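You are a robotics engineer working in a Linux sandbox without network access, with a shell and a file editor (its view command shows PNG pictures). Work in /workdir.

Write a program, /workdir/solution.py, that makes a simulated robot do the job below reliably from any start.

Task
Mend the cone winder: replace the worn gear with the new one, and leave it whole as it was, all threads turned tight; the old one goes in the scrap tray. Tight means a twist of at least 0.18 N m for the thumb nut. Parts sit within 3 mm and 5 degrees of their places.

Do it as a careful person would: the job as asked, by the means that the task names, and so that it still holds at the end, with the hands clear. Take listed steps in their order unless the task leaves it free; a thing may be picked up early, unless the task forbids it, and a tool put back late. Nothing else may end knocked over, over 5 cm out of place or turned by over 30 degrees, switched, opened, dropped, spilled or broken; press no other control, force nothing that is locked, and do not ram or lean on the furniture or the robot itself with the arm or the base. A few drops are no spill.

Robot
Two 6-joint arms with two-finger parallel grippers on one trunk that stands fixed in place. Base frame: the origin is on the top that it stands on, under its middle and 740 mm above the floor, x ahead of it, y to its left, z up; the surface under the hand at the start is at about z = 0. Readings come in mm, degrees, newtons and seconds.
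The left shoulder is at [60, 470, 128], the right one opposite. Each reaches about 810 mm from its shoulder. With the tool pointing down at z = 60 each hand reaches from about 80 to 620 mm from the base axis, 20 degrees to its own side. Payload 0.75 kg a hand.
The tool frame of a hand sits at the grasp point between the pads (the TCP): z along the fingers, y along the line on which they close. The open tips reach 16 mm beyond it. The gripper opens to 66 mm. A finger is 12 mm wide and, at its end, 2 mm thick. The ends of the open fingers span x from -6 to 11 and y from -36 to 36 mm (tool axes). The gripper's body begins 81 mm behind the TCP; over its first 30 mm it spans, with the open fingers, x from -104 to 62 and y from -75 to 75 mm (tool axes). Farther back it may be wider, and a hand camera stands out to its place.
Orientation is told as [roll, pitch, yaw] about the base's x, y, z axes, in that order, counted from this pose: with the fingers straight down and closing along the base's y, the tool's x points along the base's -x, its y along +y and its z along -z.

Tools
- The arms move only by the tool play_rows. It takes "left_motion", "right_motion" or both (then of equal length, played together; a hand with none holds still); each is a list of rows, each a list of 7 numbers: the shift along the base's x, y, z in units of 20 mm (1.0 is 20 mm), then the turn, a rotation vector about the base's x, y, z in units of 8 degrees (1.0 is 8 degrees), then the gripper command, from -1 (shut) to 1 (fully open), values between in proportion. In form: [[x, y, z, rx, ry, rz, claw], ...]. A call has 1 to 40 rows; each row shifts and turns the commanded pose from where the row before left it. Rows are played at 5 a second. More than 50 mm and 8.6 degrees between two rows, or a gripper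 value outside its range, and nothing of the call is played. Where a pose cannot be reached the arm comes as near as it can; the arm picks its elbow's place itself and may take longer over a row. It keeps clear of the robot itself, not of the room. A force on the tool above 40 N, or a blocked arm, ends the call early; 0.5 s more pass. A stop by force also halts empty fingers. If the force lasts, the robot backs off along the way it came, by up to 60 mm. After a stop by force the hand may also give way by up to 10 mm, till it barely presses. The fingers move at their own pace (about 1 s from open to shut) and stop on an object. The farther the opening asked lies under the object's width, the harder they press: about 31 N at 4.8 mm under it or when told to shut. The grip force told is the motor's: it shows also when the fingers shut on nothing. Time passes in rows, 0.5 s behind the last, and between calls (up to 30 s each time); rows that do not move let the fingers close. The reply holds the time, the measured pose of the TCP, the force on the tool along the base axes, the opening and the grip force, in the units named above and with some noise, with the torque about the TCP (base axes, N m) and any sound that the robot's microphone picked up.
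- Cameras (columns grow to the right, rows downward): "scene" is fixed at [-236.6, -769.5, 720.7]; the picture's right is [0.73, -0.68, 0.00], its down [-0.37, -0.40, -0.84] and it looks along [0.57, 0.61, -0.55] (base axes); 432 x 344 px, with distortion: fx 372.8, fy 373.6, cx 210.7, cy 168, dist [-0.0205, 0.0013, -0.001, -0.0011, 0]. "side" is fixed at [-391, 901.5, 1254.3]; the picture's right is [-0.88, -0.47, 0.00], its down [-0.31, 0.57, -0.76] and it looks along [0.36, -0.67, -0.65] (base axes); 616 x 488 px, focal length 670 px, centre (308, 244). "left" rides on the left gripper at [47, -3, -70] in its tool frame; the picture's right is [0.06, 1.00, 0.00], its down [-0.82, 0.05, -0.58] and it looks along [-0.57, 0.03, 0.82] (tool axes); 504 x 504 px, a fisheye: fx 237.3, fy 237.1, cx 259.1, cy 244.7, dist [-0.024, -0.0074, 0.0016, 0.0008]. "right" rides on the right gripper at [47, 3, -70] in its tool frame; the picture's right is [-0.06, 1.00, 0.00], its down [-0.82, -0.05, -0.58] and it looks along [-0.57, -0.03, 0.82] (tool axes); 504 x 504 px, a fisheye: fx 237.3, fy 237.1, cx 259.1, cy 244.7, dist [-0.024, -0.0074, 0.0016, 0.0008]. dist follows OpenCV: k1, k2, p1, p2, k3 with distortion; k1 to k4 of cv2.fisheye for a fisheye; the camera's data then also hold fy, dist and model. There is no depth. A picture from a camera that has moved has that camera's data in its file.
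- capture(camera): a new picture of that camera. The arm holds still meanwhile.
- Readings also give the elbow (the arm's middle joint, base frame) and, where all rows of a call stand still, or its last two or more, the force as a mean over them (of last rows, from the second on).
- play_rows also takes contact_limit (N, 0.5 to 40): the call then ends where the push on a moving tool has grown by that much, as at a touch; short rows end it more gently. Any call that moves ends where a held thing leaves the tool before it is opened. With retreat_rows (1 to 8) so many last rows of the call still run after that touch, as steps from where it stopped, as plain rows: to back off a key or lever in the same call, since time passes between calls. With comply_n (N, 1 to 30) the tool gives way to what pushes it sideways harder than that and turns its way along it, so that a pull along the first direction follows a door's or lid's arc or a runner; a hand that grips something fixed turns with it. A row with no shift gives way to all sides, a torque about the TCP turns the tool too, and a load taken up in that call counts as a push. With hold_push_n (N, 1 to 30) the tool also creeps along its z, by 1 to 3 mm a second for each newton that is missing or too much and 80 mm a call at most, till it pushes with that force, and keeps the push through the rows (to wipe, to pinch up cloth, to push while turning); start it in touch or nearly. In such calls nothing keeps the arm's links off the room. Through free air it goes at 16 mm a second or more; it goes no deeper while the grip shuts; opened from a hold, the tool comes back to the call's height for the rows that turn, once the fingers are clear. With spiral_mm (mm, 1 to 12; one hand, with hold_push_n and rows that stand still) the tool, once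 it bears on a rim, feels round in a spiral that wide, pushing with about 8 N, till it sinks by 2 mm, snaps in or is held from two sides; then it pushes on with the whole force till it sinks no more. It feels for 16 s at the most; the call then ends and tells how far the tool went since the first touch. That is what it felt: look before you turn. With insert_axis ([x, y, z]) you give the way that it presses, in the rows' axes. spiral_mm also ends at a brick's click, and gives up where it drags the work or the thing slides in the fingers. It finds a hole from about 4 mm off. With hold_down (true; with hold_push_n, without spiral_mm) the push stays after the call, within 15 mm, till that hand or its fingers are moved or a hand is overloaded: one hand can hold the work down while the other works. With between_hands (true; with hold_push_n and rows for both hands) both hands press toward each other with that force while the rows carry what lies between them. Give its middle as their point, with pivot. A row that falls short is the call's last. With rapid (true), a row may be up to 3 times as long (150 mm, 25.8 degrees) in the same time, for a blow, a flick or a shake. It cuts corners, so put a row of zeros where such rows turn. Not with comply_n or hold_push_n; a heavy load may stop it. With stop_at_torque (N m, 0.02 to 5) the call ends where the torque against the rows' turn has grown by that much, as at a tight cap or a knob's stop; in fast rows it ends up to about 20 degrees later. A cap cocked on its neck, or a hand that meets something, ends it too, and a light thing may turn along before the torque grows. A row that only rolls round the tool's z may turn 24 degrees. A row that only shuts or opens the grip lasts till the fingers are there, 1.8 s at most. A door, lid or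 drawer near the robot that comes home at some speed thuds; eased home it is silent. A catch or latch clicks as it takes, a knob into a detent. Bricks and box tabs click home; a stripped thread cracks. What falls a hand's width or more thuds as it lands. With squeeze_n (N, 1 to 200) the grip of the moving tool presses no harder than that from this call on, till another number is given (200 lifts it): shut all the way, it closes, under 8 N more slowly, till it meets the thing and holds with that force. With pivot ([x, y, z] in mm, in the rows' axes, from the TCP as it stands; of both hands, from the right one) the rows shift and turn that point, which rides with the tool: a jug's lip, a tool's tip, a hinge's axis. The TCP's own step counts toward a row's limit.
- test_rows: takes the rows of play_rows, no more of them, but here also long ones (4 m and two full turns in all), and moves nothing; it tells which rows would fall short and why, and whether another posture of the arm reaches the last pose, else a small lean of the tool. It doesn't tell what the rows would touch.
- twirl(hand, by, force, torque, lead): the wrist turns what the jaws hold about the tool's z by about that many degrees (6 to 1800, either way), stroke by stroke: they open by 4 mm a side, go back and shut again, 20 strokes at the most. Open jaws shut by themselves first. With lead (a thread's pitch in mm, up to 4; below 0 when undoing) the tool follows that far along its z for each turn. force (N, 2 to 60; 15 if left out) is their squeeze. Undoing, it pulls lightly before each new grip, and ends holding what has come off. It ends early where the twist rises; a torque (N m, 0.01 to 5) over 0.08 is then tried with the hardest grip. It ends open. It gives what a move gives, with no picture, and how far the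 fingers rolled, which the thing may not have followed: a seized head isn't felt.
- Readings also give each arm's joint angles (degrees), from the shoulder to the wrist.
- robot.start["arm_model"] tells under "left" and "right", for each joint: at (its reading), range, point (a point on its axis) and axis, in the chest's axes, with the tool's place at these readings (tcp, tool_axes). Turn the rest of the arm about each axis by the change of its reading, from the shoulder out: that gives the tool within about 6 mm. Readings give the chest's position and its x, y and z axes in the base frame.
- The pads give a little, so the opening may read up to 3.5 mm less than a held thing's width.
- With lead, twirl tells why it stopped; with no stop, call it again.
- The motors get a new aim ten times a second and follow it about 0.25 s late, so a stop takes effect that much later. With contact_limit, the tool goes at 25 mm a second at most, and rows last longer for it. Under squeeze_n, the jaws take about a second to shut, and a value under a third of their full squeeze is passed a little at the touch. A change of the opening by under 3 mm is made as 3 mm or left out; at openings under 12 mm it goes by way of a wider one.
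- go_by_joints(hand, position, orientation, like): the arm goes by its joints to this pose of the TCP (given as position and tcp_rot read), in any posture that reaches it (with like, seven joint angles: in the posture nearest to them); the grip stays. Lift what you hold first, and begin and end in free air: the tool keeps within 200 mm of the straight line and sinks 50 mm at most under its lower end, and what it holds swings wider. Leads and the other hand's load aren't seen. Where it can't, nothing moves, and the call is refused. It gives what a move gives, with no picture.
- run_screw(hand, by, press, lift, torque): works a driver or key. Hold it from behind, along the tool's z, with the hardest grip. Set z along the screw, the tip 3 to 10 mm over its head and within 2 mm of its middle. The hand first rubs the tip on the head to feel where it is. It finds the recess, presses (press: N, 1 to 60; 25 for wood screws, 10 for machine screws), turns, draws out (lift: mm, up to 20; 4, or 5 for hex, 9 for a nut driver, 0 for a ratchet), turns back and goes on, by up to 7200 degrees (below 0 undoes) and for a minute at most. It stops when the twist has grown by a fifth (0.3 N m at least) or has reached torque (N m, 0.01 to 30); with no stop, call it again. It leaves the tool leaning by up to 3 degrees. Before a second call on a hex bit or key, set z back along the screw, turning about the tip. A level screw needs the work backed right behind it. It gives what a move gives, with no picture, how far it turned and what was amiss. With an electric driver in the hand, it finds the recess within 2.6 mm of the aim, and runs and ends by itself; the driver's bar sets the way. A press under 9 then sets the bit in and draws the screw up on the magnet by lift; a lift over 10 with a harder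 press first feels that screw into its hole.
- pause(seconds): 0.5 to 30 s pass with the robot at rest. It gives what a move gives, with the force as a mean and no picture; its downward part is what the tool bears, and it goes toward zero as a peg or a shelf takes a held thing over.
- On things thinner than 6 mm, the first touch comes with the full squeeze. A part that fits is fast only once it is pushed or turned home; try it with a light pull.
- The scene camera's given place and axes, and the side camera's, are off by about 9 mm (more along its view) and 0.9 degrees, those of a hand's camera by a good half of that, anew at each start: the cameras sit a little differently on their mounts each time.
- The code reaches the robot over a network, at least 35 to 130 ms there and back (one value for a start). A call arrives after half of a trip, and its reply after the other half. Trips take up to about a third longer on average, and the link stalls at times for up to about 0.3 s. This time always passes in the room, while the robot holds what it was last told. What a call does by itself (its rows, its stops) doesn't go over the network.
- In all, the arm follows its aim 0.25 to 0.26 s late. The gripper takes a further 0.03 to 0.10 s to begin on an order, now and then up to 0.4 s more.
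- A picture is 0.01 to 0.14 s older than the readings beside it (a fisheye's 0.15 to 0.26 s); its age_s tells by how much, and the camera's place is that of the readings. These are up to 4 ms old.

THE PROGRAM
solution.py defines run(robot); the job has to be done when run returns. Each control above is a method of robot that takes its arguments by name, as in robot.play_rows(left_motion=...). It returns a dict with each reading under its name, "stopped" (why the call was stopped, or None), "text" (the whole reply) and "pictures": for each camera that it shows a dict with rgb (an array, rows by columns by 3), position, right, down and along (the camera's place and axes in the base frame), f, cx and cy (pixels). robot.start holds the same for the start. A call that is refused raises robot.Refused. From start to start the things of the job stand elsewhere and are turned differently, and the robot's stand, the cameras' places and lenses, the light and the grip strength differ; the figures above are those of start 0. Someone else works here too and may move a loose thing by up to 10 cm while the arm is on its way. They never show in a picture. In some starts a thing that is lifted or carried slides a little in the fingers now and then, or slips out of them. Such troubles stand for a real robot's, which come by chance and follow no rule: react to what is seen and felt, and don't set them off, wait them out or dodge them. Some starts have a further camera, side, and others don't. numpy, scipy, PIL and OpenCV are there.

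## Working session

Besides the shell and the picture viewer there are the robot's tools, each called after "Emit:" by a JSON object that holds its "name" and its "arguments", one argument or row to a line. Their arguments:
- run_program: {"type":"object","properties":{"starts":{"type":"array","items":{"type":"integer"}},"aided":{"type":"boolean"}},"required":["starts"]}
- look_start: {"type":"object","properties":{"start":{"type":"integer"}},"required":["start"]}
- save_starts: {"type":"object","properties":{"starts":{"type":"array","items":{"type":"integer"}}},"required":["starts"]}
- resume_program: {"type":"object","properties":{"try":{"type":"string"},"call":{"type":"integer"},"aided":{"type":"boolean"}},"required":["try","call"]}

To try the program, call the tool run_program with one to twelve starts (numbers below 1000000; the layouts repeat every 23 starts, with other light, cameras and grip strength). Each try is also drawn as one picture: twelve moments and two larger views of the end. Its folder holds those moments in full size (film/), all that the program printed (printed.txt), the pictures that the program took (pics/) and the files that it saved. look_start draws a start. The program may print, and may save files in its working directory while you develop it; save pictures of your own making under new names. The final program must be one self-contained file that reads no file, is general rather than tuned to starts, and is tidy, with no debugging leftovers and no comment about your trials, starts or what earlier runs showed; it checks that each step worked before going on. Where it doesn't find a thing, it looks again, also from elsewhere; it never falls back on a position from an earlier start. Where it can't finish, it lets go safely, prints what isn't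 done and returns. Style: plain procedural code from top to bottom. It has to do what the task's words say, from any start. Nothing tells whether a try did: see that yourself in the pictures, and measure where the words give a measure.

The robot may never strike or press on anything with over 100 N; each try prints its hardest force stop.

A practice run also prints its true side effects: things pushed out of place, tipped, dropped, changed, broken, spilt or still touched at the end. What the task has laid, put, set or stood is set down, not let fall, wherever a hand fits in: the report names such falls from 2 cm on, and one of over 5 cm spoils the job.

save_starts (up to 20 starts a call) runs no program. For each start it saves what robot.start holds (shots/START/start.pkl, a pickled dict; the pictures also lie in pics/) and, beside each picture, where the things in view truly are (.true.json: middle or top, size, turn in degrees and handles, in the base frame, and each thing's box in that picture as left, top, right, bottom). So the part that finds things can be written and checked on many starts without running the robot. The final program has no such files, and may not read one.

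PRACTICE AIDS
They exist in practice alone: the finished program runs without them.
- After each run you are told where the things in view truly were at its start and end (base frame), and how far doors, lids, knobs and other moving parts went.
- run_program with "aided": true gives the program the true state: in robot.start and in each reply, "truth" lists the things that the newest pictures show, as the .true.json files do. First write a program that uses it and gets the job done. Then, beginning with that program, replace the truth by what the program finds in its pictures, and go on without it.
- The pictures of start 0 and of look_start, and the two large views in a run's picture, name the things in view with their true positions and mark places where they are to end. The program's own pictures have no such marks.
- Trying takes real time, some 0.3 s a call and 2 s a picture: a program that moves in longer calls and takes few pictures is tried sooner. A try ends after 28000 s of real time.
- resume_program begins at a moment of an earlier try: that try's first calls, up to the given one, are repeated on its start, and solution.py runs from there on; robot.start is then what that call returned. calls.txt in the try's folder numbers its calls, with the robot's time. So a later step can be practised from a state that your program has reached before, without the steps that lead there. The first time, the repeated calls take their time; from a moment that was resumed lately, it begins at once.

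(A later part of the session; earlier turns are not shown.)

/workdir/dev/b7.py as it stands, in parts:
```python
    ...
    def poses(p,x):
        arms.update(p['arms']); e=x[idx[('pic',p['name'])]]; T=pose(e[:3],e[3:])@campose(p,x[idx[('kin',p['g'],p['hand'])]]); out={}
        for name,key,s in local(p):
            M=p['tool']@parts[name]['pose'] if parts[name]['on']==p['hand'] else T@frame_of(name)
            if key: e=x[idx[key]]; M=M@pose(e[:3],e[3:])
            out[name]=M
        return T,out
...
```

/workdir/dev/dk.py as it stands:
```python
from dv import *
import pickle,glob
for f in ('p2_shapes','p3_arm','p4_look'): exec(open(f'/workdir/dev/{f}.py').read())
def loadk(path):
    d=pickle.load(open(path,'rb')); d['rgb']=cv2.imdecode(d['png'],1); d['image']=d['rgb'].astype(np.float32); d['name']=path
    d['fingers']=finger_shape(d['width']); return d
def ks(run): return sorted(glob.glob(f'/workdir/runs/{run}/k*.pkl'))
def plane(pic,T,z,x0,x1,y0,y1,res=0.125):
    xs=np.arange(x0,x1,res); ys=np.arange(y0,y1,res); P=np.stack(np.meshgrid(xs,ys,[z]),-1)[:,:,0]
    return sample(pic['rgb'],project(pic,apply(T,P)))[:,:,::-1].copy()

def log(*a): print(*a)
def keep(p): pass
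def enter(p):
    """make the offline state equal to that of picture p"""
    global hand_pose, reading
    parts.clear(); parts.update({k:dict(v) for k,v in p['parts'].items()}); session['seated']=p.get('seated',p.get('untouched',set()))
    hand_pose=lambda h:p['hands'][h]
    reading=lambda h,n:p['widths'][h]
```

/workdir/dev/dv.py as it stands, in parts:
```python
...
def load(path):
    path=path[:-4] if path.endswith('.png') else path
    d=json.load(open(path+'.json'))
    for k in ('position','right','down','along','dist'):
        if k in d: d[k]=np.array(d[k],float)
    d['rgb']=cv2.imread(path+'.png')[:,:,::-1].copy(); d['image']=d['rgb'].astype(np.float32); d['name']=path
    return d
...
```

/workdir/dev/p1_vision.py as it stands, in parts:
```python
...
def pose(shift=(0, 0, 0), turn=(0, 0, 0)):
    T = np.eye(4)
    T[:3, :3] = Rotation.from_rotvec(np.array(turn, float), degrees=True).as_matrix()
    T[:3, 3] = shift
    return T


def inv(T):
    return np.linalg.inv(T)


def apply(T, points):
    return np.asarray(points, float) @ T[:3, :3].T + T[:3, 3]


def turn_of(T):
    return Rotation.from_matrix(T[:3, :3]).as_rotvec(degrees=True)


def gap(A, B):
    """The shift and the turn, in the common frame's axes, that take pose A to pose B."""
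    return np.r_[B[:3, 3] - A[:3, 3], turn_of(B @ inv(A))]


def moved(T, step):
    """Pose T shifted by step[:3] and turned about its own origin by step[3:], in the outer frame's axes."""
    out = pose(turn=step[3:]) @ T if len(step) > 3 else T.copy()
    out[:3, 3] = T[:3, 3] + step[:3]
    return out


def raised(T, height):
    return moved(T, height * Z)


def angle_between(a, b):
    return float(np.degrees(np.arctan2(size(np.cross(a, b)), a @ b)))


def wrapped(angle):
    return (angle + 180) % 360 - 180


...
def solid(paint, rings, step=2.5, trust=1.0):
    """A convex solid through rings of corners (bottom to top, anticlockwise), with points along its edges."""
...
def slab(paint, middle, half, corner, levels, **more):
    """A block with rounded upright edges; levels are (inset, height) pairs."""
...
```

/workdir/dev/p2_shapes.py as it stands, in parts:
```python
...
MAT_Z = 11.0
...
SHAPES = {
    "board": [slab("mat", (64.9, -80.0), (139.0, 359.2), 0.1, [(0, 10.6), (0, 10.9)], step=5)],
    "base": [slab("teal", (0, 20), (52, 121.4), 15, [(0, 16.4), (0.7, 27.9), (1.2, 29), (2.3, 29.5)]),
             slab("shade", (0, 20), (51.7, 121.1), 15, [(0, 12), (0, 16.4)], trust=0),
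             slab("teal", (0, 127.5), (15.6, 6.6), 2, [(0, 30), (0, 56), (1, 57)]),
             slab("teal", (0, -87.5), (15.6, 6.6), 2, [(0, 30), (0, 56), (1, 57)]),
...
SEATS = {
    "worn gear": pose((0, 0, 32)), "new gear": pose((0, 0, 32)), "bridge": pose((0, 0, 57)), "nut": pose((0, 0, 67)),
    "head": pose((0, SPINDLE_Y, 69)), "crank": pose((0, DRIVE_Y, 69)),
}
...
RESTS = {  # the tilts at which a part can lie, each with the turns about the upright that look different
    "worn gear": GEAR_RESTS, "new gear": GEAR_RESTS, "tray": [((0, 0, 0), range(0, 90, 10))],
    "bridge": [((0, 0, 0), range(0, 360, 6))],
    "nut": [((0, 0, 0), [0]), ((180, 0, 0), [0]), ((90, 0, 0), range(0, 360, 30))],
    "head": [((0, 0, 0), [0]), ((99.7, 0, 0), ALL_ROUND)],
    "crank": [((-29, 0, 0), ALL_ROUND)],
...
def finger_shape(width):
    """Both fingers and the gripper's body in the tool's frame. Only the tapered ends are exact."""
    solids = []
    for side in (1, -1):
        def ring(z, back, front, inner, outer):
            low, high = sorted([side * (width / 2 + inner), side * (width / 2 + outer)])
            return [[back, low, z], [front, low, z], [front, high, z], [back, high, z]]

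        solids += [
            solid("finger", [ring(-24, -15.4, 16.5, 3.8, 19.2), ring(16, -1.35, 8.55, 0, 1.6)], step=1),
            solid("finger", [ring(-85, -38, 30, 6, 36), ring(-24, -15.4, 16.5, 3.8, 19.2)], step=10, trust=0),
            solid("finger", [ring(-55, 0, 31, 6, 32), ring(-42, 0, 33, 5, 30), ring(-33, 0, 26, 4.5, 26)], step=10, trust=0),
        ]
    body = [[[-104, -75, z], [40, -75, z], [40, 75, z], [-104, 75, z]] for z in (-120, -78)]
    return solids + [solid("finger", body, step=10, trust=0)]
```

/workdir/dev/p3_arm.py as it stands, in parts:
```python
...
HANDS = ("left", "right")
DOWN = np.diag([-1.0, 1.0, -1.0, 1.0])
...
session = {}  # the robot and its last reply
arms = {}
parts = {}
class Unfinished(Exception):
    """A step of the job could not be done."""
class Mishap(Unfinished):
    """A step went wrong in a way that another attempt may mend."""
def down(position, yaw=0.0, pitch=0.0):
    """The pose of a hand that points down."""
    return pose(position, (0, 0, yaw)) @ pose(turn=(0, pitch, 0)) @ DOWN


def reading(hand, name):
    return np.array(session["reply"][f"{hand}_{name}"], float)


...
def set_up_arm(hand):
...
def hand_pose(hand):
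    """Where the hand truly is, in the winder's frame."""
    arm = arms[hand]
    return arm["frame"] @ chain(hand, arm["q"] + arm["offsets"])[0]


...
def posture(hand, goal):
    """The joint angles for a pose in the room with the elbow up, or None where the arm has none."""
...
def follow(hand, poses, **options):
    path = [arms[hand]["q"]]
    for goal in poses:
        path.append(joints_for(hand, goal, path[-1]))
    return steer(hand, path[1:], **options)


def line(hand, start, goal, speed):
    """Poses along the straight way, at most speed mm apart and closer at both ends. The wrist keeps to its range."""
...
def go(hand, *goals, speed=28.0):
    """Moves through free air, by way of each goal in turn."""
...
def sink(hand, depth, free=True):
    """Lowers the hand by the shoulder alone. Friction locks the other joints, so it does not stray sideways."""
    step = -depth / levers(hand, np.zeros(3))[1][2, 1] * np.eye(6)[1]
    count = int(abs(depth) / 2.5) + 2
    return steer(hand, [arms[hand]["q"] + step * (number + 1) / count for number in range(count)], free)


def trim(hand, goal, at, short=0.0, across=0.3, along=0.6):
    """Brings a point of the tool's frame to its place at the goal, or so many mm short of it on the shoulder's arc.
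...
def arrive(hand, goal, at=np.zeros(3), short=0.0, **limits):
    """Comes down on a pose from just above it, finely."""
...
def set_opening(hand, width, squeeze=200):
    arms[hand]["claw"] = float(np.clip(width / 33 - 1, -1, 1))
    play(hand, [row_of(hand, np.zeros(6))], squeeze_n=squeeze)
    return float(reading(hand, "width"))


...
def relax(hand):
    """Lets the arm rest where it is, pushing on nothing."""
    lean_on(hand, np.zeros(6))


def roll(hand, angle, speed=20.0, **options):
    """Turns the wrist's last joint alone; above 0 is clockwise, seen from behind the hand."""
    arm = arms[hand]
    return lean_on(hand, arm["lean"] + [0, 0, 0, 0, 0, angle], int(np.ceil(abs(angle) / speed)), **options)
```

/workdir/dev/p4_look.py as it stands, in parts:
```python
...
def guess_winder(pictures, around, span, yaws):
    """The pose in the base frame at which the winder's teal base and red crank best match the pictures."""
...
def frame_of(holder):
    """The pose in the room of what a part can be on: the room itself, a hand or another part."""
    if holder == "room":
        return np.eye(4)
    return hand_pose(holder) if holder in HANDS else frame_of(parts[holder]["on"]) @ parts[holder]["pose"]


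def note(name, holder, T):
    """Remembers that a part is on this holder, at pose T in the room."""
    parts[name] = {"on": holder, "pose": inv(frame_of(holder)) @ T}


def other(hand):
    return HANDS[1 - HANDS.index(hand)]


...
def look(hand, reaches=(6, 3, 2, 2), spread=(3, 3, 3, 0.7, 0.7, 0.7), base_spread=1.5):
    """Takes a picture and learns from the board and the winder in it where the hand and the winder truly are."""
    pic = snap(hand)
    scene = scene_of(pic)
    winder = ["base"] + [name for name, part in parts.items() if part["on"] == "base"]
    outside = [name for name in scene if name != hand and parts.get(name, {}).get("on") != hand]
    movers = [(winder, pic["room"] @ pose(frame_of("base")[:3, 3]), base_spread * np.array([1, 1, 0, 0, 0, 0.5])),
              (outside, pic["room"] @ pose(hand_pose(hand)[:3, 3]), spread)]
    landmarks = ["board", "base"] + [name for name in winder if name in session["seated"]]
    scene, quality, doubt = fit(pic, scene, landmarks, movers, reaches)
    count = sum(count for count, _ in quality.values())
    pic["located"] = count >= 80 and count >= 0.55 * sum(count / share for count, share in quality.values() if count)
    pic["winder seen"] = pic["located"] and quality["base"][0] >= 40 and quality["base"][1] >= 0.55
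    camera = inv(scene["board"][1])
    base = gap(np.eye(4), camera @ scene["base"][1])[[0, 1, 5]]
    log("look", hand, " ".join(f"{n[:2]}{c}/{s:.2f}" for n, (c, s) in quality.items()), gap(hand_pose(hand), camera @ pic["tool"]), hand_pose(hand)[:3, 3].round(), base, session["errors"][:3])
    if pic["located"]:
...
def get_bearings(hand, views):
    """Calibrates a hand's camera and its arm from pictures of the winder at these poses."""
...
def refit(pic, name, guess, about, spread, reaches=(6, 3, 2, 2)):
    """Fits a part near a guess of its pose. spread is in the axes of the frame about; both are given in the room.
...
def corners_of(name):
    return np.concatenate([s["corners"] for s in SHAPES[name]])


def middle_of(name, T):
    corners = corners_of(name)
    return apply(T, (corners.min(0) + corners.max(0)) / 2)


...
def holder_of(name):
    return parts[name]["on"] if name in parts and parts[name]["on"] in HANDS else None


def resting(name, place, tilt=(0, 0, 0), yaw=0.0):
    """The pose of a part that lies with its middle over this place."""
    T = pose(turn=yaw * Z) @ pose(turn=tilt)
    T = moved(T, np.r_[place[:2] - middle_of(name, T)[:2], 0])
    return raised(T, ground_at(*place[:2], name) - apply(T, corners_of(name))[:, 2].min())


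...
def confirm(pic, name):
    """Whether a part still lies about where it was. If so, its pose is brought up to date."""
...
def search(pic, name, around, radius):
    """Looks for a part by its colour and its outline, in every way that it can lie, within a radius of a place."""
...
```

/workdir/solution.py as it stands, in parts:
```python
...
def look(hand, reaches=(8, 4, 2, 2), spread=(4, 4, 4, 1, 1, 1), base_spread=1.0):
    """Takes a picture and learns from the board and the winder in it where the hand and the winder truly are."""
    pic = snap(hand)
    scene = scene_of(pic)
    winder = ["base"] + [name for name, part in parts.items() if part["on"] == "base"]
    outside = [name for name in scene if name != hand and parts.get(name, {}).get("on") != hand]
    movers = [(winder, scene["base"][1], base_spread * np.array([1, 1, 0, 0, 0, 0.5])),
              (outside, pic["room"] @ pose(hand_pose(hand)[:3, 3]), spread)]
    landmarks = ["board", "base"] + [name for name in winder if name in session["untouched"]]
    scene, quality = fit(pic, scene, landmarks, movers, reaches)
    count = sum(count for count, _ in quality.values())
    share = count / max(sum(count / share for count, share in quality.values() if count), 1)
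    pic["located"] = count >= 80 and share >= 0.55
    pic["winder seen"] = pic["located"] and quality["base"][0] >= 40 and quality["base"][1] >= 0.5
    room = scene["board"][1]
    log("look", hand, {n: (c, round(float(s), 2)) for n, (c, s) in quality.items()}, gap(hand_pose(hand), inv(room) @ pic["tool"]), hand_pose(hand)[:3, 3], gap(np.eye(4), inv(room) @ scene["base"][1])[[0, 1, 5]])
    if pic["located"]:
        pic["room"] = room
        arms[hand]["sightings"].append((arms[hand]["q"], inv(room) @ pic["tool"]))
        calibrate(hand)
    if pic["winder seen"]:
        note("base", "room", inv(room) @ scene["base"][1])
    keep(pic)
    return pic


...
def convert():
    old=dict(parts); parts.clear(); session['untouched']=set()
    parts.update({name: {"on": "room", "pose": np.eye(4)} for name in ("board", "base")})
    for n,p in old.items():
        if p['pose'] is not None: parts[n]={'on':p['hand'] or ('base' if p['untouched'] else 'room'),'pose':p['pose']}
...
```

```bash
cd /workdir && python3 - <<'EOF'
import re
s=open('dev/p2_shapes.py').read()
s=s.replace('''    body = [[[-104, -75, z], [40, -75, z], [40, 75, z], [-104, 75, z]] for z in (-120, -78)]
    return solids + [solid("finger", body, step=10, trust=0)]''','''    body = slab("finger", (-32, 0), (72, 75), 0.1, [(0, -120), (0, -78)], step=1e3, trust=0)
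    camera = slab("finger", (50, 0), (20, 25), 0.1, [(0, -95), (0, -55)], step=1e3, trust=0)
    return solids + [body, camera]''')
open('dev/p2_shapes.py','w').write(s)
s=open('dev/p4_look.py').read()
s=s.replace('session["seated"]','session["untouched"]')
open('dev/p4_look.py','w').write(s)
s=open('dev/dk.py').read()
s=s.replace("session['seated']=","session['untouched']=").replace("'p4_look')","'p4_look','p5_handle','p6_job')")
open('dev/dk.py','w').write(s)
EOF
cat > dev/p5_handle.py <<'EOF'


# ---------------------------------------------------------------- moving among the things

TIP = np.array([3.6, 0, 16.0])  # the middle of the fingertips in the tool's frame
TABLE = [slab("wood", (0, 0), (900, 900), 0.1, [(0, -50), (0, 0)], step=1e4)]
USUAL_YAW = {"left": 90.0, "right": -85.0}


def tips(place, yaw, pitch=0.0):
    """The pose of a hand whose fingertips are at this place."""
    return down(place, yaw, pitch) @ pose(-TIP)


def yaw_of(T):
    return float(np.degrees(np.arctan2(-T[0, 1], T[1, 1])))


def separation(one, two, least):
    """How far apart two things are at least, if that is less than least. Each is given by its solids and its pose."""
    T = inv(one[1]) @ two[1]
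    back, middles, radii = inv(T), apply(T, [b["middle"] for b in two[0]]), np.array([b["radius"] for b in two[0]])
    for a in one[0]:
        for number in np.flatnonzero(np.linalg.norm(middles - a["middle"], axis=1) - radii - a["radius"] < least):
            b = two[0][number]
            apart = [((apply(M, far["corners"]) @ near["normals"].T).min(0) - near["offsets"]).max()
                     for near, far, M in ((a, b, T), (b, a, back))]
            least = min(least, max(apart))
    return least


def is_clear(hand, poses, margin, width=None, leave_out=None):
    """Whether the hand, with what it holds, keeps this far from everything else at all these poses."""
    own = [(finger_shape(width or float(reading(hand, "width"))), np.eye(4))]
    own += [(SHAPES[name], part["pose"]) for name, part in parts.items() if part["on"] == hand]
    things = [(SHAPES[name], frame_of(name)) for name in parts if name not in ("board", leave_out) and holder_of(name) != hand]
    things += [(TABLE, np.eye(4)), (finger_shape(float(reading(other(hand), "width"))), hand_pose(other(hand)))]
    return all(separation((solids, T @ local), thing, margin) >= margin for T in poses for solids, local in own for thing in things)


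def within_reach(hand, *poses):
    return all(posture(hand, T) is not None for T in poses)


def travel(hand, goal):
    """Goes to a pose by the lowest way that keeps clear of everything: up, across and down."""
    start = hand_pose(hand)
    for margin in (14, 7):
        for height in np.arange(max(start[2, 3], goal[2, 3]), 280, 10):
            ends = [raised(T, height - T[2, 3]) for T in (start, goal)]
            if is_clear(hand, ends, margin) and is_clear(hand, line(hand, *ends, 18), margin):
                if height < max(start[2, 3], goal[2, 3]) + 1 or within_reach(hand, *ends):
                    log("travel", hand, start[:3, 3].round(), goal[:3, 3].round(), round(yaw_of(goal)), "at", round(height))
                    return go(hand, *[T for T, end in zip(ends, (start, goal)) if height > end[2, 3] + 1], goal)
                break
    raise Unfinished(f"the {hand} hand has no clear way")


def stand_aside(hand):
    travel(hand, down((20, 230 if hand == "left" else -230, 195), USUAL_YAW[hand] / 2))


def lower(hand, goal, speed=4.0):
    """Lowers the hand straight to a pose, giving way to what it meets. Returns how far above it the hand stays."""
    stopped = follow(hand, line(hand, hand_pose(hand), goal, speed), free=False)
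    if stopped:
        raise Mishap(f"the {hand} arm was stopped on its way down ({stopped})")
    return hand_pose(hand)[2, 3] - goal[2, 3]


def touch_down(hand, goal):
    """Lowers the hand till it, or what it holds, bears on what is expected at this pose."""
    for depth in (2, 5, 8):
        if lower(hand, raised(goal, -depth)) > 1.5:
            return True
    return False


# ---------------------------------------------------------------- taking and putting the parts

ROUND = ("worn gear", "new gear", "nut", "head")
GRIPS = {  # where the fingertips go in the part's frame, the opening before, and the opening when it is held
    "worn gear": ((0, 0, 11), 44, 20.5), "new gear": ((0, 0, 11), 44, 20.5), "bridge": ((0, 22, 2.5), 50, 29.4),
    "nut": ((0, 0, 4), 44, 25.4), "head": ((0, 0, 9.5), 56, 34.8), "crank": ((0, 0, 7), 44, 25.0),
}


def view_of(hand, place, height):
    """A pose within reach from which the hand's camera looks down on a place, or on one as near to it as it can."""
    shoulder = apply(arms[hand]["frame"], arms[hand]["points"][1])
    for share in np.arange(0, 0.7, 0.08):
        for turn in (0, 45, -45, 90, -90, 180):
            above = np.r_[place[:2] + share * (shoulder[:2] - place[:2]), height]
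            view = down(above, USUAL_YAW[hand] + turn) @ pose((-35, 0, 0))
            if within_reach(hand, view, raised(view, 25)) and is_clear(hand, [view], 15):
                return view
    return None


def locate(hand, name):
    """Looks for a part that lies about: where it was last, around there, and then all over the hand's side."""
    side = 1 if hand == "left" else -1
    places = [np.array([x, side * y]) for x, y in ((-20, 210), (20, 330), (110, 130), (-90, 90), (90, 0), (-80, 330))]
    if name in parts:
        last = middle_of(name, frame_of(name))[:2]
        places = [last + shift for shift in ((0, 0), (-60, 60), (60, -60), (60, 60), (-60, -60))] + places
    set_opening(hand, 66)
    for place in places:
        view = view_of(hand, place, 130)
        view = view_of(hand, place, 180) if view is None else view
        if view is None:
            continue
        travel(hand, view)
        pic = look(hand)
        if name in parts and confirm(pic, name):
            return
        if search(pic, name, place, 150):
            return
    raise Unfinished(f"the {name} was not found")


def choose_grip(hand, name):
    """A pose of the hand in a part's frame, as upright as may be, that is within reach and clear of other things."""
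    (point, opening, _), T = GRIPS[name], frame_of(name)
    yaws = np.arange(0, 360, 15) + USUAL_YAW[hand] - yaw_of(T) if name in ROUND else [USUAL_YAW[hand], -USUAL_YAW[hand]]
    grips = [(tips(point, yaw, pitch), abs(pitch)) for yaw in yaws for pitch in range(-45, 46, 15)]

    def awkwardness(entry):
        at = T @ entry[0]
        return max(angle_between(at[:3, 2], -Z), entry[1]) + 0.1 * abs(wrapped(yaw_of(at) - USUAL_YAW[hand]))

    grips = [grip for grip, _ in sorted(grips, key=awkwardness) if angle_between((T @ grip)[:3, 2], -Z) < 58]
    for margin, count in ((7, 24), (2, len(grips))):
        for grip in grips[:count]:
            way = [T @ grip @ pose(-back * Z) for back in (0, 20, 45)]
            if is_clear(hand, way, margin, opening, name) and within_reach(hand, way[0], way[-1]):
                return grip
    raise Unfinished(f"the {hand} hand cannot get at the {name}")


def close_on(hand, name, grip):
    """Comes down on a part, checking on the way where it is, and shuts the fingers on it."""
    _, opening, width = GRIPS[name]
    set_opening(hand, opening)
    travel(hand, frame_of(name) @ grip @ pose(-55 * Z))
    for back in (55, 20):
        if back < 55:
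            go(hand, frame_of(name) @ grip @ pose(-back * Z), speed=14)
        pic = look(hand)
        if parts[name]["on"] == "room" and not confirm(pic, name):
            raise Mishap(f"the {name} is not where it was")
    arrive(hand, frame_of(name) @ grip, TIP, across=0.5)
    relax(hand)
    found = set_opening(hand, 0)
    status(hand, "shut " + name)
    if abs(found - width) > 2.5:
        set_opening(hand, opening)
        raise Mishap(f"the fingers shut to {found:.0f} mm on the {name}")
    T = inv(hand_pose(hand)) @ frame_of(name)
    parts[name] = {"on": hand, "pose": moved(T, -apply(T, GRIPS[name][0])[1] * Y)}
    session["untouched"].discard(name)


def check_grip(hand, name):
    """Looks how a part sits in the fingers, and where the hand is."""
    if abs(reading(hand, "width") - GRIPS[name][2]) > 4:
        raise Mishap(f"the {name} has slipped out of the fingers")
    pic = look(hand)
    tool, before = hand_pose(hand), frame_of(name)
    about = tool @ pose(TIP - 4 * Z)
    count, share, T = refit(pic, name, before, about, (2, 0.5, 2, 0.7, 3, 0.7))
    log("grip", name, count, round(share, 2), gap(inv(tool) @ before, inv(tool) @ T))
    note(name, hand, T)


def carrying(hand, name, T, yaw):
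    """The hand's pose that puts the held part at pose T; a round part is turned so that the hand has this yaw."""
    back = inv(parts[name]["pose"])
    return T @ pose(turn=(yaw - yaw_of(T @ back) if name in ROUND else 0) * Z) @ back


def let_go(hand, name, holder):
    relax(hand)
    note(name, holder, frame_of(name))
    set_opening(hand, GRIPS[name][1])
    go(hand, hand_pose(hand) @ pose(-35 * Z), speed=12)


def set_down(hand, name, goal):
    """Carries the held part to where the hand has this pose, till it bears."""
    local = parts[name]["pose"]
    travel(hand, raised(goal, 16))
    check_grip(hand, name)
    goal = goal @ local @ inv(parts[name]["pose"])
    go(hand, raised(goal, 4), speed=5)
    if not touch_down(hand, goal):
        raise Mishap(f"the {name} did not come to rest")
    status(hand, "down " + name)


def parking_place(hand, name):
    """The hand's pose that stands the held part on a free place of the board."""
    side, tilt = 1 if hand == "left" else -1, RESTS[name][0][0]
    wished = {"head": (110, -160), "nut": (105, -85), "crank": (-10, 205), "bridge": (130, 120)}.get(name, (-10, side * 180))
    shifts = [(x, y) for x in range(-150, 61, 15) for y in range(-120, 121, 15)]
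    yaws = [yaw_of(hand_pose(hand))] + [USUAL_YAW[hand] + turn for turn in (0, 90, -90, 180)]
    for shift in sorted(shifts, key=size):
        T = resting(name, np.add(wished, shift), tilt)
        x, y = apply(T, corners_of(name))[:, :2].T
        if x.min() < -68 or x.max() > 198 or y.max() > 272 or abs(apply(T, corners_of(name))[:, 2].min() - MAT_Z) > 1:
            continue
        for yaw in yaws if name in ROUND else [0]:
            goal = carrying(hand, name, T, yaw)
            if is_clear(hand, [raised(goal, 12)], 20, GRIPS[name][1]) and within_reach(hand, goal, raised(goal, 80)):
                return goal
    raise Unfinished(f"there is no free place for the {name}")


def park(hand, name):
    set_down(hand, name, parking_place(hand, name))
    let_go(hand, name, "room")


def fetch(hand, name):
    """Takes a part that lies about."""
    if holder_of(name) != hand:
        locate(hand, name)
        close_on(hand, name, choose_grip(hand, name))
    go(hand, raised(hand_pose(hand), 12), speed=6)
    check_grip(hand, name)


ENTRIES = {"new gear": 46, "bridge": 21, "nut": 11, "head": 15, "crank": 15}  # where each meets its pin, over its seat
FEELING = [(0, 0)] + [radius * np.array([np.cos(a), np.sin(a)]) for radius in (1.2, 2.4) for a in np.arange(6) * np.pi / 3]


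def height_over_seat(name):
    return (frame_of(name) - SEATS[name])[2, 3]


def seating(hand, name, yaw, height, shift=(0, 0)):
    return carrying(hand, name, moved(frame_of("base") @ SEATS[name], np.r_[shift, height]), yaw)


def thread(hand, name, yaw):
    """Brings the held part's hole over the end of its pin or shaft and a few mm down it."""
    entry = ENTRIES[name]
    travel(hand, seating(hand, name, yaw, entry + 20))
    check_grip(hand, name)
    arrive(hand, seating(hand, name, yaw, entry), parts[name]["pose"][:3, 3], 9, across=0.6)
    for shift in FEELING:
        check_grip(hand, name)
        trim(hand, seating(hand, name, yaw, entry, shift), parts[name]["pose"][:3, 3], 2.5)
        log("over", name, gap(frame_of("base") @ SEATS[name], frame_of(name))[:5]); truth(name, "base")
        for _ in range(2):
            if height_over_seat(name) > entry - 2.5:
                sink(hand, height_over_seat(name) - entry + 4, free=False)
                log("sunk", name, gap(frame_of("base") @ SEATS[name], frame_of(name))[:5], reading(hand, "force"))
        truth(name, "base")
        if height_over_seat(name) < entry - 2:
            return
        relax(hand)
        sink(hand, -3)
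    raise Mishap(f"the {name} did not go onto its pin")
EOF
cat > dev/p6_job.py <<'EOF'


# ---------------------------------------------------------------- the steps of the job


def begin(robot):
    """Finds the winder and calibrates both arms on it."""
    seated = ["worn gear", "bridge", "nut", "head", "crank"]
    session.update(robot=robot, reply=robot.start, untouched=set(seated[1:]), errors=np.zeros(39), sightings=[], drift=0.03)
    parts.update({name: {"on": "room", "pose": np.eye(4)} for name in ("board", "base")})
    parts.update({name: {"on": "base", "pose": SEATS[name]} for name in seated})
    winder = guess_winder(list(robot.start["pictures"].values()), pose((260, 20, 0)), 180, np.arange(-30, 31, 5))
    for hand in HANDS:
        set_up_arm(hand)
        mount = arms[hand]["mount"]
        arms[hand].update({"frame": inv(winder), "first frame": inv(winder), "given mount": mount, "finger mount": mount})
    go("left", down((60, 230, 215)))
    get_bearings("right", [down((20, -70, 200)), down((20, -70, 190), -45), down((0, -90, 190), -85, 25),
                           down((0, -70, 185), 60), down((0, -80, 185), 170)])
    stand_aside("right")
    get_bearings("left", [down((20, 40, 215)), down((0, 60, 190), -100), down((20, 60, 190), 45), down((0, 40, 175), 85, 20)])


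def steady_winder(hand):
    """Presses the winder down by its nut, since it is light enough to come up with what is pulled off it."""
    goal = frame_of("base") @ (tips((0, 4, 84.6), 85, 20) if hand == "left" else tips((0, -4, 85.5), -85, 35))
    set_opening(hand, 16)
    travel(hand, raised(goal, 18))
    look(hand)
    arrive(hand, raised(goal, 3), TIP, across=1.0, along=1.0)
    if not touch_down(hand, goal):
        raise Mishap(f"the {hand} hand did not meet the nut")
    follow(hand, [hand_pose(hand)] * 2, free=False, force=(0, 0, -12))
    status(hand, "steady")


def pull_off(hand, name, pitch):
    """Pulls the head or the crank off its shaft and stands it on the board."""
    if parts[name]["on"] == "base":
        steady_winder(other(hand))
        close_on(hand, name, tips(GRIPS[name][0], USUAL_YAW[hand], pitch))
        start = hand_pose(hand)
        for _ in range(12):
            follow(hand, [raised(start, 3)] * 3, free=False, force=(0, 0, 2))
            status(hand, "pull")
            if "pop" in session["reply"]["text"] or hand_pose(hand)[2, 3] > start[2, 3] + 4:
                break
        session["drift"] = 0.5
        relax(hand)
        go(hand, raised(start, 26), speed=6)
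        check_grip(hand, name)
        truth(name, "base")
        relax(other(hand))
        go(other(hand), raised(hand_pose(other(hand)), 20), speed=10)
    else:
        fetch(hand, name)
    park(hand, name)


def nut_grip(hand, height, roll_angle):
    """The pose of a hand that grips the nut at this height over its seat, with the wrist's last joint at this angle."""
    T = frame_of("base") @ raised(SEATS["nut"], height)
    yaw = USUAL_YAW[hand] + posture(hand, T @ tips(GRIPS["nut"][0], USUAL_YAW[hand]))[5] - roll_angle
    return T @ tips(GRIPS["nut"][0], yaw)


def take_nut_off(hand):
    """Undoes the nut stroke by stroke till it follows a light pull, and stands it on the board."""
    if parts["nut"]["on"] == "base":
        session["untouched"].discard("nut")
        set_opening(hand, 40)
        travel(hand, raised(nut_grip(hand, 0, 165), 25))
        look(hand)
        for stroke in range(12):
            height = min(1.15 * stroke, 7)
            arrive(hand, nut_grip(hand, height, 165), TIP, across=0.5) if not stroke else trim(hand, nut_grip(hand, height, 165), TIP, across=0.5)
            relax(hand)
            set_opening(hand, 0)
            status(hand, "shut")
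            roll(hand, -330)
            status(hand, "rolled"); truth("nut")
            parts["nut"]["pose"] = raised(SEATS["nut"], min(height + 1.15, 7))
            if stroke >= 6:
                start = hand_pose(hand)
                sink(hand, -3.5, free=False)
                status(hand, "pull")
                if hand_pose(hand)[2, 3] > start[2, 3] + 2:
                    break
            relax(hand)
            set_opening(hand, 40)
            roll(hand, 330)
        else:
            raise Unfinished("the nut does not come off")
        parts["nut"] = {"on": hand, "pose": inv(start) @ frame_of("nut")}
        go(hand, raised(start, 16), speed=5)
        check_grip(hand, "nut")
    else:
        fetch(hand, "nut")
    park(hand, "nut")


def lift_off(hand, name):
    """Lifts a loose part off the pin and the shafts."""
    if parts[name]["on"] == "base":
        close_on(hand, name, choose_grip(hand, name))
        start = hand_pose(hand)
        for height in (6, 16, 32, 55)[:3 if name == "bridge" else 4]:
            lower(hand, raised(start, height))
            status(hand, "lift")
        session["drift"] = 0.3
    fetch(hand, name)


def take_bridge_off(hand):
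    lift_off(hand, "bridge")
    set_down(hand, "bridge", parking_place(hand, "bridge"))
    relax(hand)


def scrap_worn_gear(hand):
    lift_off(hand, "worn gear")
    tray = frame_of("tray") @ pose((0, 0, 4))
    set_down(hand, "worn gear", carrying(hand, "worn gear", tray, USUAL_YAW[hand]))
    let_go(hand, "worn gear", "room")


def fit_loose(hand, name):
    """Puts the new gear or the bridge in its place."""
    fetch(hand, name)
    thread(hand, name, USUAL_YAW[hand])
    for height in np.arange(ENTRIES[name] - 12, 3, -12):
        lower(hand, seating(hand, name, USUAL_YAW[hand], height))
        status(hand, "in")
    touch_down(hand, seating(hand, name, USUAL_YAW[hand], 0))
    log("seated", name, gap(frame_of("base") @ SEATS[name], frame_of(name))); truth(name, "base")
    session["drift"] = 0.3
    let_go(hand, name, "base")
    parts[name]["pose"] = SEATS[name]


def persist(step, *arguments):
    return step(*arguments)


def run(robot):
    persist(begin, robot)
    persist(locate, "right", "new gear")
    persist(locate, "right", "tray")
    persist(pull_off, "right", "head", 30)
    persist(pull_off, "left", "crank", 10)
    persist(stand_aside, "left")
    persist(take_nut_off, "right")
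    persist(take_bridge_off, "left")
    persist(scrap_worn_gear, "right")
    persist(fit_loose, "right", "new gear")
    persist(stand_aside, "right")
    persist(fit_loose, "left", "bridge")
    persist(stand_aside, "left")
EOF
cat > dev/hooks.py <<'EOF'


import pickle
np.set_printoptions(precision=2, suppress=True, linewidth=200)
KEPT = []
DEV = {"from": None, "step": 0, "truth": True, "until": None}
def log(*a):
    print(f"[{session['reply']['clock']:.0f}]", *a)
def keep(pic):
    n = len(KEPT); KEPT.append(n)
    d = {k: v for k, v in pic.items() if k not in ("image", "fingers", "rgb")}
    d["png"] = cv2.imencode(".png", pic["rgb"])[1]
    d["width"] = float(reading(pic["hand"], "width")); d["parts"] = {k: dict(v) for k, v in parts.items()}; d["clock"] = session["reply"]["clock"]
    d["widths"] = {h: float(reading(h, "width")) for h in HANDS}; d["untouched"] = set(session["untouched"]); d["q"] = arms[pic["hand"]]["q"]; d["hands"] = {h: hand_pose(h) for h in HANDS}; d["truth"] = session["reply"].get("truth")
    pickle.dump(d, open(f"k{session['reply']['clock']:06.1f}_{n}.pkl", "wb"))
def status(hand, tag=""):
    r = session["reply"]; T = hand_pose(hand)
    log(tag, hand, T[:3, 3], turn_of(T @ inv(DOWN)), "F", r[hand + "_force"], "M", r[hand + "_moment"], "w", r[hand + "_width"], r[hand + "_grasp_force"], r["stopped"], [l for l in r["text"].split("\n") if not l.startswith(("left_", "right_", "chest", "clock", "left joints", "right joints", "truth"))])
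def truth(*names):
    if "truth" not in session["robot"].start or not DEV["truth"]: return
    r = session["robot"].capture(camera="side" if "side" in session["robot"].start["pictures"] or DEV.get("side") else "scene")
    for t in r.get("truth", {"things": []})["things"] if isinstance(r.get("truth"), dict) else r.get("truth", []):
        if "centre" in t and any(n in t["name"] for n in names): log("TRUE", t["name"], t["centre"], t.get("yaw"), t.get("tilt"))
def save_state(tag):
    pickle.dump((arms, parts, {k: v for k, v in session.items() if k not in ("robot", "reply")}), open(f"state_{tag}.pkl", "wb")); log("STATE", tag, session["reply"]["clock"])
TRACE = []
_use = use
def use(tool, **arguments):
    r = _use(tool, **arguments)
    TRACE.append({"tool": tool, "args": arguments, "reply": {k: v for k, v in r.items() if k not in ("pictures", "truth")}, "q": {h: arms[h]["q"].copy() for h in HANDS}, "true": {h: hand_pose(h) for h in HANDS}, "aim": {h: arms[h]["aim"].copy() for h in HANDS}})
    return r
def save_trace():
    pickle.dump((TRACE, arms), open("trace.pkl", "wb"))
def load_state(robot, path):
    session.update(robot=robot, reply=robot.start)
    a, p, *s = pickle.load(open(path, "rb")); arms.update(a); parts.update(p); session.update(*s)
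_persist = persist
def persist(step, *arguments):
    DEV["step"] += 1
    if DEV["from"] and DEV["step"] <= DEV["from"][1]: return
    if DEV["until"] and DEV["step"] > DEV["until"]: return
    if step is not begin: log("STEP", DEV["step"], step.__name__, *arguments)
    _persist(step, *arguments); save_state(DEV["step"])
_run = run
def run(robot):
    if DEV["from"]: load_state(robot, f"/workdir/runs/{DEV['from'][0]}/state_{DEV['from'][1]}.pkl")
    try: _run(robot)
    finally: save_trace()
EOF
cat > dev/mk.sh <<'EOF'
#!/bin/bash
# mk.sh [extra.py ...]; env FROM="run step", UNTIL=step
cd /workdir; cat dev/p1_vision.py dev/p2_shapes.py dev/p3_arm.py dev/p4_look.py dev/p5_handle.py dev/p6_job.py dev/hooks.py > solution.py
if [ -n "$FROM" ]; then set -- "$@"; r=${FROM% *}; s=${FROM#* }; echo "DEV['from'] = ('$r', $s)" >> solution.py
  t=$(grep "STATE $s " runs/$r/printed.txt | awk '{print $4}'); echo "resume $r call $(awk -v t=$t '$2<=t+0.051{n=$1}END{print n}' runs/$r/calls.txt)"; fi
if [ -n "$UNTIL" ]; then echo "DEV['until'] = $UNTIL" >> solution.py; fi
for f in "$@"; do cat $f >> solution.py; done
python3 -m py_compile solution.py && rm -rf __pycache__
EOF
dev/mk.sh
```

```text
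(no output)
```

Emit:
{"name": "run_program", "arguments": {
  "starts": [0],
  "aided": true
}}

```text
start 0: the program crashed; ended at 148 s after 85 calls; force stops 1, the hardest at 42 N; side effects: none; picture: runs/022_start0/film.png
truly, at the start (base frame, mm): drive gear middle [255.0, 82.0, 58.0], turned -90.0 degrees; spindle gear middle [255.0, -40.0, 58.0], turned -90.0 degrees; new gear middle [208.0, -172.0, 23.0], turned -121.0 degrees; bridge plate middle [255.0, 30.0, 62.0], turned -90.0 degrees; thumb nut middle [255.0, 10.0, 75.0], turned -90.0 degrees; winding head middle [255.0, -40.0, 104.0], turned -90.0 degrees; winder crank middle [255.0, 99.0, 96.0], turned -90.0 degrees; worn gear middle [255.0, 10.0, 44.0], turned -84.0 degrees; scrap tray top [270.0, -340.0, 15.0], turned -90.0 degrees; cone winder base middle [255.0, 30.0, 44.0], turned -90.0 degrees; cone winder project board middle [320.0, -70.0, 6.0], turned -90.0 degrees; scrap tray middle [270.0, -340.0, 22.0], turned -90.0 degrees; cone winder leaflet middle [574.0, -405.0, 133.0], turned -90.0 degrees; paper tape roll middle [650.0, 220.0, 8.0], turned -90.0 degrees; blue t-shirt middle [422.0, 421.0, 34.0], its own corners (two of the hem, then the upper outer ends) [[422.0, 352.0, 2.0], [422.0, 409.0, 1.0], [516.0, 450.0, 1.0], [340.0, 362.0, 5.0]], the middle of its top edge [427.0, 512.0, 2.0], 21% lying open; ribbon reel middle [640.0, 315.0, 11.0], turned -20.0 degrees
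truly, at the end (base frame, mm): drive gear middle [255.0, 82.0, 58.0], turned -90.0 degrees; spindle gear middle [255.0, -40.0, 58.0], turned -91.0 degrees; new gear middle [208.0, -172.0, 23.0], turned -121.0 degrees; bridge plate middle [255.0, 30.0, 62.0], turned -90.0 degrees; thumb nut middle [255.0, 10.0, 75.0], turned -90.0 degrees; winding head middle [368.0, -149.0, 46.0], turned -96.0 degrees; winder crank middle [255.0, 99.0, 96.0], turned -90.0 degrees; worn gear middle [255.0, 10.0, 44.0], turned -84.0 degrees; scrap tray top [270.0, -340.0, 15.0], turned -90.0 degrees; cone winder base middle [255.0, 30.0, 44.0], turned -90.0 degrees; cone winder project board middle [320.0, -70.0, 6.0], turned -90.0 degrees; scrap tray middle [270.0, -340.0, 22.0], turned -90.0 degrees; blue t-shirt middle [422.0, 421.0, 34.0], its own corners (two of the hem, then the upper outer ends) [[422.0, 352.0, 2.0], [422.0, 409.0, 1.0], [516.0, 450.0, 1.0], [340.0, 362.0, 5.0]], the middle of its top edge [427.0, 512.0, 2.0], 21% lying open; paper tape roll middle [650.0, 220.0, 8.0], turned -90.0 degrees
ight [  0.59 -62.29  93.22] [ 22.58  23.05 -82.55] F [2.1, 4.1, -18.4] M [-0.17, 0.1, 0.03] w 34.8 31.1 None []
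[120] pull right [  0.6  -60.44  92.58] [ 22.72  23.35 -82.49] F [-4.6, -11.6, -1.3] M [-0.03, 0.04, 0.04] w 34.8 31.3 None []
[123] look right bo63/1.00 ba85/0.91 br26/0.74 nu40/0.60 cr0/0.00 [-0.04 -0.03  0.25 -0.01  0.01  0.1 ] [  2. -63. 114.] [-0.19  0.01 -0.05] [-0.05 -0.    0.02]
[123] grip head 4 0.14 [ 0.02  0.01  0.13  0.01 -0.29  0.01]
[123] TRUE winding head [255.0, -43.0, 127.0] -92.0 6
[123] TRUE cone winder base [255.0, 30.0, 44.0] -90.0 0
[126] travel right [  2. -62. 114.] [ 111. -172.   48.] -85 at 274
[133] look right bo46/1.00 ba25/0.78 br24/1.00 nu0/0.00 cr0/0.00 [ 0.19  0.22 -0.11  0.15 -0.   -0.03] [ 109. -170.   50.] [-0.07 -0.03  0.  ] [-0.11  0.03 -0.02]
[133] grip head 4 0.12 [-0.08 -0.01 -0.13 -0.01  0.49 -0.01]
[136] down head right [ 113.09 -171.93   32.59] [ 23.34  23.25 -83.61] F [2.4, -0.9, 6.7] M [-0.05, 0.15, 0.08] w 34.4 31.3 None []
[140] STATE 4 140.0
[140] STEP 5 pull_off left crank 10
[141] travel right [ 113. -188.   64.] [  1. -16. 115.] -85 at 265
Traceback (most recent call last):
  File "solution.py", line 1443, in run
    try: _run(robot)
         ~~~~^^^^^^^
  File "solution.py", line 1388, in run
    persist(pull_off, "left", "crank", 10)
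    ~~~~~~~^^^^^^^^^^^^^^^^^^^^^^^^^^^^^^^
  File "solution.py", line 1439, in persist
    _persist(step, *arguments); save_state(DEV["step"])
    ~~~~~~~~^^^^^^^^^^^^^^^^^^
  File "solution.py", line 1380, in persist
    return step(*arguments)
  File "solution.py", line 1278, in pull_off
    steady_winder(other(hand))
    ~~~~~~~~~~~~~^^^^^^^^^^^^^
  File "solution.py", line 1266, in steady_winder
    travel(hand, raised(goal, 18))
    ~~~~~~^^^^^^^^^^^^^^^^^^^^^^^^
  File "solution.py", line 1028, in travel
    return go(hand, *[T for T, end in zip(ends, (start, goal)) if height > end[2, 3] + 1], goal)
  File "solution.py", line 563, in go
    raise Mishap(f"the {hand} arm was stopped on its way ({stopped})")
<run_path>.Mishap: the right arm was stopped on its way (stopped in row 28 (right hand): the force on the tool passed its limit at 42 N (the readings are from after the stop) (hand on the other arm); the commanded pose is now the measured one)
```

```bash
cd /workdir && cut -c1-200 runs/022_start0/printed.txt | head -70
```

```text
[6] mount right 186 1.0 [ 4.92 -2.88 -5.81 -0.2   0.01  0.37]
[6] look right bo221/0.97 ba181/0.78 br98/0.84 nu82/0.82 he63/0.83 cr107/0.88 [ -4.52 -13.66   3.49   1.63  -2.39   0.41] [ 13. -61. 194.] [ 0.12 -0.   -0.  ] [0. 0. 0.]
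[10] look right bo196/0.95 ba191/0.97 br112/0.96 nu87/0.87 he61/0.97 cr36/1.00 [-0.03 -0.24  0.14 -0.01 -0.02  0.03] [ 19. -68. 190.] [-0.09  0.01 -0.01] [ 0.06  0.   -0.  ]
[14] look right bo266/0.96 ba205/0.84 br107/0.90 nu66/0.82 he56/0.93 cr76/0.86 [ 0.58 -0.25  0.76  0.13  0.07 -0.12] [  1. -90. 193.] [-0.12 -0.02 -0.01] [ 0.02  0.   -0.  ]
[22] look right bo181/0.95 ba192/0.93 br115/0.93 nu52/0.63 he85/1.00 cr91/0.79 [-0.29 -0.04  0.09 -0.03  0.13 -0.01] [ -1. -69. 182.] [-0.2  -0.02  0.03] [-0.01  0.   -0.  ]
[28] look right bo113/0.93 ba165/0.79 br85/0.65 nu80/0.78 he76/0.93 cr92/0.93 [-0.15 -0.48  0.13 -0.04 -0.01 -0.04] [  0. -80. 186.] [-0.14  0.02  0.05] [-0.05 -0.    0.  ]
[28] travel right [  0. -80. 186.] [  20. -230.  195.] -42 at 195
[42] mount left 186 1.0 [ 7.18  2.26 -5.67 -0.14 -0.02  0.07]
[42] look left bo196/0.97 ba239/1.00 br121/0.98 nu83/0.81 he83/0.95 cr102/0.98 [-11.12 -11.31   3.38   4.41  -3.99   2.61] [ 31.  40. 210.] [ 0.09  0.08 -0.05] [-0.06  0.01  0.01]
[50] look left bo174/1.00 ba236/0.99 br131/0.98 nu79/0.76 he74/0.99 cr106/1.00 [ 0.28  0.36  0.11 -0.2   0.55  0.11] [ 13.  42. 201.] [0.06 0.01 0.  ] [-0.03  0.02  0.  ]
[61] look left bo190/0.99 ba219/0.96 br118/0.97 nu89/0.86 he88/0.99 cr94/0.94 [-0.09 -0.17  0.23  0.04 -0.07 -0.08] [ 16.  64. 189.] [-0.04  0.06 -0.  ] [-0.02  0.02  0.  ]
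[65] look left bo192/0.95 ba230/0.96 br110/0.97 nu80/0.87 he85/1.00 cr92/0.94 [ 0.1  -0.08 -0.28 -0.11 -0.13 -0.  ] [  5.  43. 178.] [ 0.   -0.    0.01] [-0.03  0.02  0.  ]
[65] STATE 1 64.7
[65] STEP 2 locate right new gear
[66] travel right [  19. -230.  200.] [ -17. -245.  130.] -85 at 200
[70] look right bo124/0.93 ba0/0.00 br0/0.00 nu0/0.00 he0/0.00 cr0/0.00 [ 0.21 -0.26 -0.61 -0.04  0.05 -0.07] [ -17. -247.  129.] [-0.02  0.01  0.  ] [-0.02  0.01  0.  ]
[70] search new gear 0.89 [ -47.86 -181.48   22.92] (0, 0, 0) 0 300 1.0 [ -47.32 -181.99   11.2 ] [ 0.19  0.07 57.3 ]
[70] search new gear 0.85 [ -45.04 -186.42   27.74] (142, 0, 0) 0 43 0.23 [ -45.6  -179.54   37.19] [ -0.09 -34.39 -45.83]
[70] search new gear 0.85 [ -45.05 -180.16   27.74] (142, 0, 0) 180 85 0.43 [ -47.51 -188.09   37.  ] [ -1.34  34.16 -45.98]
[70] search new gear 0.84 [ -46.46 -184.79   27.74] (142, 0, 0) 315 74 0.37 [ -40.23 -179.85   37.01] [-22.55 -24.59 -46.58]
[70] search new gear 0.84 [ -43.63 -181.8    27.74] (142, 0, 0) 135 44 0.24 [ -47.4  -186.29   37.28] [ 24.55  23.94 -45.91]
[70] STATE 2 69.9
[70] STEP 3 locate right tray
[72] travel right [ -17. -247.  128.] [ -17. -245.  130.] -85 at 130
[73] look right bo124/0.99 ba0/0.00 br0/0.00 nu0/0.00 he0/0.00 cr0/0.00 [ 0.15 -0.29 -0.28 -0.06  0.04 -0.04] [ -18. -245.  128.] [-0.01  0.    0.  ] [-0.01  0.    0.  ]
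[73] search tray 0.91 [  15.42 -352.07   21.9 ] (0, 0, 0) 0 90 0.54 [  14.67 -352.81   10.84] [ 0.04 -0.   57.3 ]
[73] search tray 0.88 [  15.13 -349.36   21.9 ] (0, 0, 0) 10 59 0.36 [  14.22 -349.73   10.9 ] [-0.01 -0.01 57.3 ]
[73] search tray 0.87 [  13.34 -352.08   21.9 ] (0, 0, 0) 80 78 0.39 [  13.96 -350.56   10.87] [-0.   -0.01 57.3 ]
[73] search tray 0.82 [  17.2  -349.34   21.9 ] (0, 0, 0) 20 19 0.11 [  17.33 -349.26   10.9 ] [-0.  -0.  57.3]
[73] search tray 0.81 [  15.42 -352.07   21.9 ] (0, 0, 0) 70 17 0.11 [  15.36 -352.24   10.91] [ 0.   0.  57.3]
[73] travel right [ -18. -245.  128.] [  23. -365.  130.] -85 at 130
[76] look right bo104/1.00 ba0/0.00 br0/0.00 nu0/0.00 he0/0.00 cr0/0.00 [-0.07 -0.36  0.28  0.08 -0.05 -0.02] [  25. -366.  134.] [-0.01 -0.    0.  ] [-0.01 -0.    0.  ]
[76] search tray 0.97 [  14.25 -350.3    21.9 ] (0, 0, 0) 0 108 0.64 [  14.93 -350.66   10.7 ] [-0.01 -0.01 57.3 ]
[76] search tray 0.9 [  15.83 -350.3    21.9 ] (0, 0, 0) 10 81 0.47 [  15.26 -349.55   10.84] [-0.01 -0.02 57.3 ]
[76] search tray 0.9 [  14.25 -350.3    21.9 ] (0, 0, 0) 80 77 0.45 [  14.69 -349.38   10.83] [ 0.   -0.02 57.3 ]
[76] search tray 0.82 [  15.83 -350.3    21.9 ] (0, 0, 0) 20 13 0.08 [  16.06 -350.02   10.9 ] [-0.  -0.  57.3]
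[76] search tray 0.82 [  14.25 -350.3    21.9 ] (0, 0, 0) 70 16 0.09 [  14.59 -350.34   10.9 ] [-0.  -0.  57.3]
[76] STATE 3 76.0
[76] STEP 4 pull_off right head 30
[78] travel left [  4.  42. 177.] [  1.  13. 116.] 85 at 177
[80] look left bo95/1.00 ba125/0.94 br70/0.96 nu59/0.70 he87/1.00 cr82/0.85 [ 0.27 -0.08 -0.13 -0.05 -0.08  0.01] [  3.  18. 121.] [-0.1  -0.02 -0.04] [-0.01 -0.    0.  ]
[90] steady left [ 0.89 11.41 98.19] [-15.19  16.22  83.95] F [1.8, -2.9, 13.2] M [-0.08, 0.0, 0.04] w 16.3 0.5 None []
[90] travel right [  25. -366.  135.] [  3. -88. 138.] -85 at 138
[94] look right bo122/0.78 ba124/0.78 br30/1.00 nu23/0.38 he72/0.97 cr9/1.00 [ 0.2  -0.17 -0.07  0.02 -0.15 -0.05] [  1. -89. 129.] [-0.43  0.04  0.17] [-0.02  0.   -0.  ]
[96] look right bo99/0.91 ba108/0.81 br55/1.00 nu40/0.54 he51/1.00 cr14/1.00 [-0.16 -0.16  0.17 -0.07 -0.09  0.01] [  2. -70. 107.] [-0.2   0.03  0.11] [-0.05 -0.01  0.01]
[105] shut head right [  0.23 -61.51  90.15] [ 22.64  23.44 -82.73] F [0.7, 0.4, -0.7] M [-0.17, 0.08, 0.07] w 34.8 31.2 None []
[106] pull right [  0.58 -62.1   90.24] [ 22.49  22.92 -83.03] F [-1.4, 1.9, -6.0] M [0.09, -0.03, -0.02] w 34.8 30.7 None []
[108] pull right [  0.73 -62.66  90.55] [ 22.26  23.21 -82.76] F [1.6, 5.4, -16.9] M [-0.09, -0.09, -0.03] w 34.8 30.9 None []
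[109] pull right [  0.43 -62.47  90.74] [ 22.31  23.29 -82.65] F [1.5, 1.2, -18.2] M [-0.17, -0.07, -0.01] w 34.8 31.1 None []
[110] pull right [  0.43 -62.17  90.83] [ 22.24  23.45 -83.16] F [1.8, 0.1, -15.7] M [-0.26, 0.03, 0.12] w 34.8 30.4 None []
[111] pull right [  0.52 -62.06  90.86] [ 22.32  23.38 -83.18] F [0.3, -3.3, -17.4] M [-0.2, 0.06, -0.1] w 34.8 30.9 None []
[113] pull right [  0.21 -61.91  92.05] [ 22.21  23.28 -82.84] F [1.7, -4.4, -18.9] M [-0.33, 0.05, -0.02] w 34.8 30.5 None []
[114] pull right [  0.13 -61.98  91.95] [ 22.63  23.4  -82.47] F [6.9, 4.8, -14.7] M [-0.2, -0.07, 0.02] w 34.8 30.9 None []
[115] pull right [ -0.01 -62.1   92.02] [ 22.6   23.   -82.38] F [4.5, 5.7, -19.1] M [-0.04, 0.03, -0.08] w 34.8 31.5 None []
[116] pull right [  0.08 -62.37  92.42] [ 22.33  23.06 -82.99] F [1.8, 6.0, -18.8] M [-0.11, -0.05, -0.02] w 34.8 31.2 None []
[118] pull right [  0.64 -62.36  93.14] [ 22.45  23.45 -82.63] F [1.2, 3.1, -21.1] M [-0.18, -0.08, -0.02] w 34.8 30.5 None []
[119] pull right [  0.59 -62.29  93.22] [ 22.58  23.05 -82.55] F [2.1, 4.1, -18.4] M [-0.17, 0.1, 0.03] w 34.8 31.1 None []
[120] pull right [  0.6  -60.44  92.58] [ 22.72  23.35 -82.49] F [-4.6, -11.6, -1.3] M [-0.03, 0.04, 0.04] w 34.8 31.3 None []
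[123] look right bo63/1.00 ba85/0.91 br26/0.74 nu40/0.60 cr0/0.00 [-0.04 -0.03  0.25 -0.01  0.01  0.1 ] [  2. -63. 114.] [-0.19  0.01 -0.05] [-0.05 -0.    0.02]
[123] grip head 4 0.14 [ 0.02  0.01  0.13  0.01 -0.29  0.01]
[123] TRUE winding head [255.0, -43.0, 127.0] -92.0 6
[123] TRUE cone winder base [255.0, 30.0, 44.0] -90.0 0
[126] travel right [  2. -62. 114.] [ 111. -172.   48.] -85 at 274
[133] look right bo46/1.00 ba25/0.78 br24/1.00 nu0/0.00 cr0/0.00 [ 0.19  0.22 -0.11  0.15 -0.   -0.03] [ 109. -170.   50.] [-0.07 -0.03  0.  ] [-0.11  0.03 -0.02]
[133] grip head 4 0.12 [-0.08 -0.01 -0.13 -0.01  0.49 -0.01]
[136] down head right [ 113.09 -171.93   32.59] [ 23.34  23.25 -83.61] F [2.4, -0.9, 6.7] M [-0.05, 0.15, 0.08] w 34.4 31.3 None []
[140] STATE 4 140.0
[140] STEP 5 pull_off left crank 10
[141] travel right [ 113. -188.   64.] [  1. -16. 115.] -85 at 265
Traceback (most recent call last):
```

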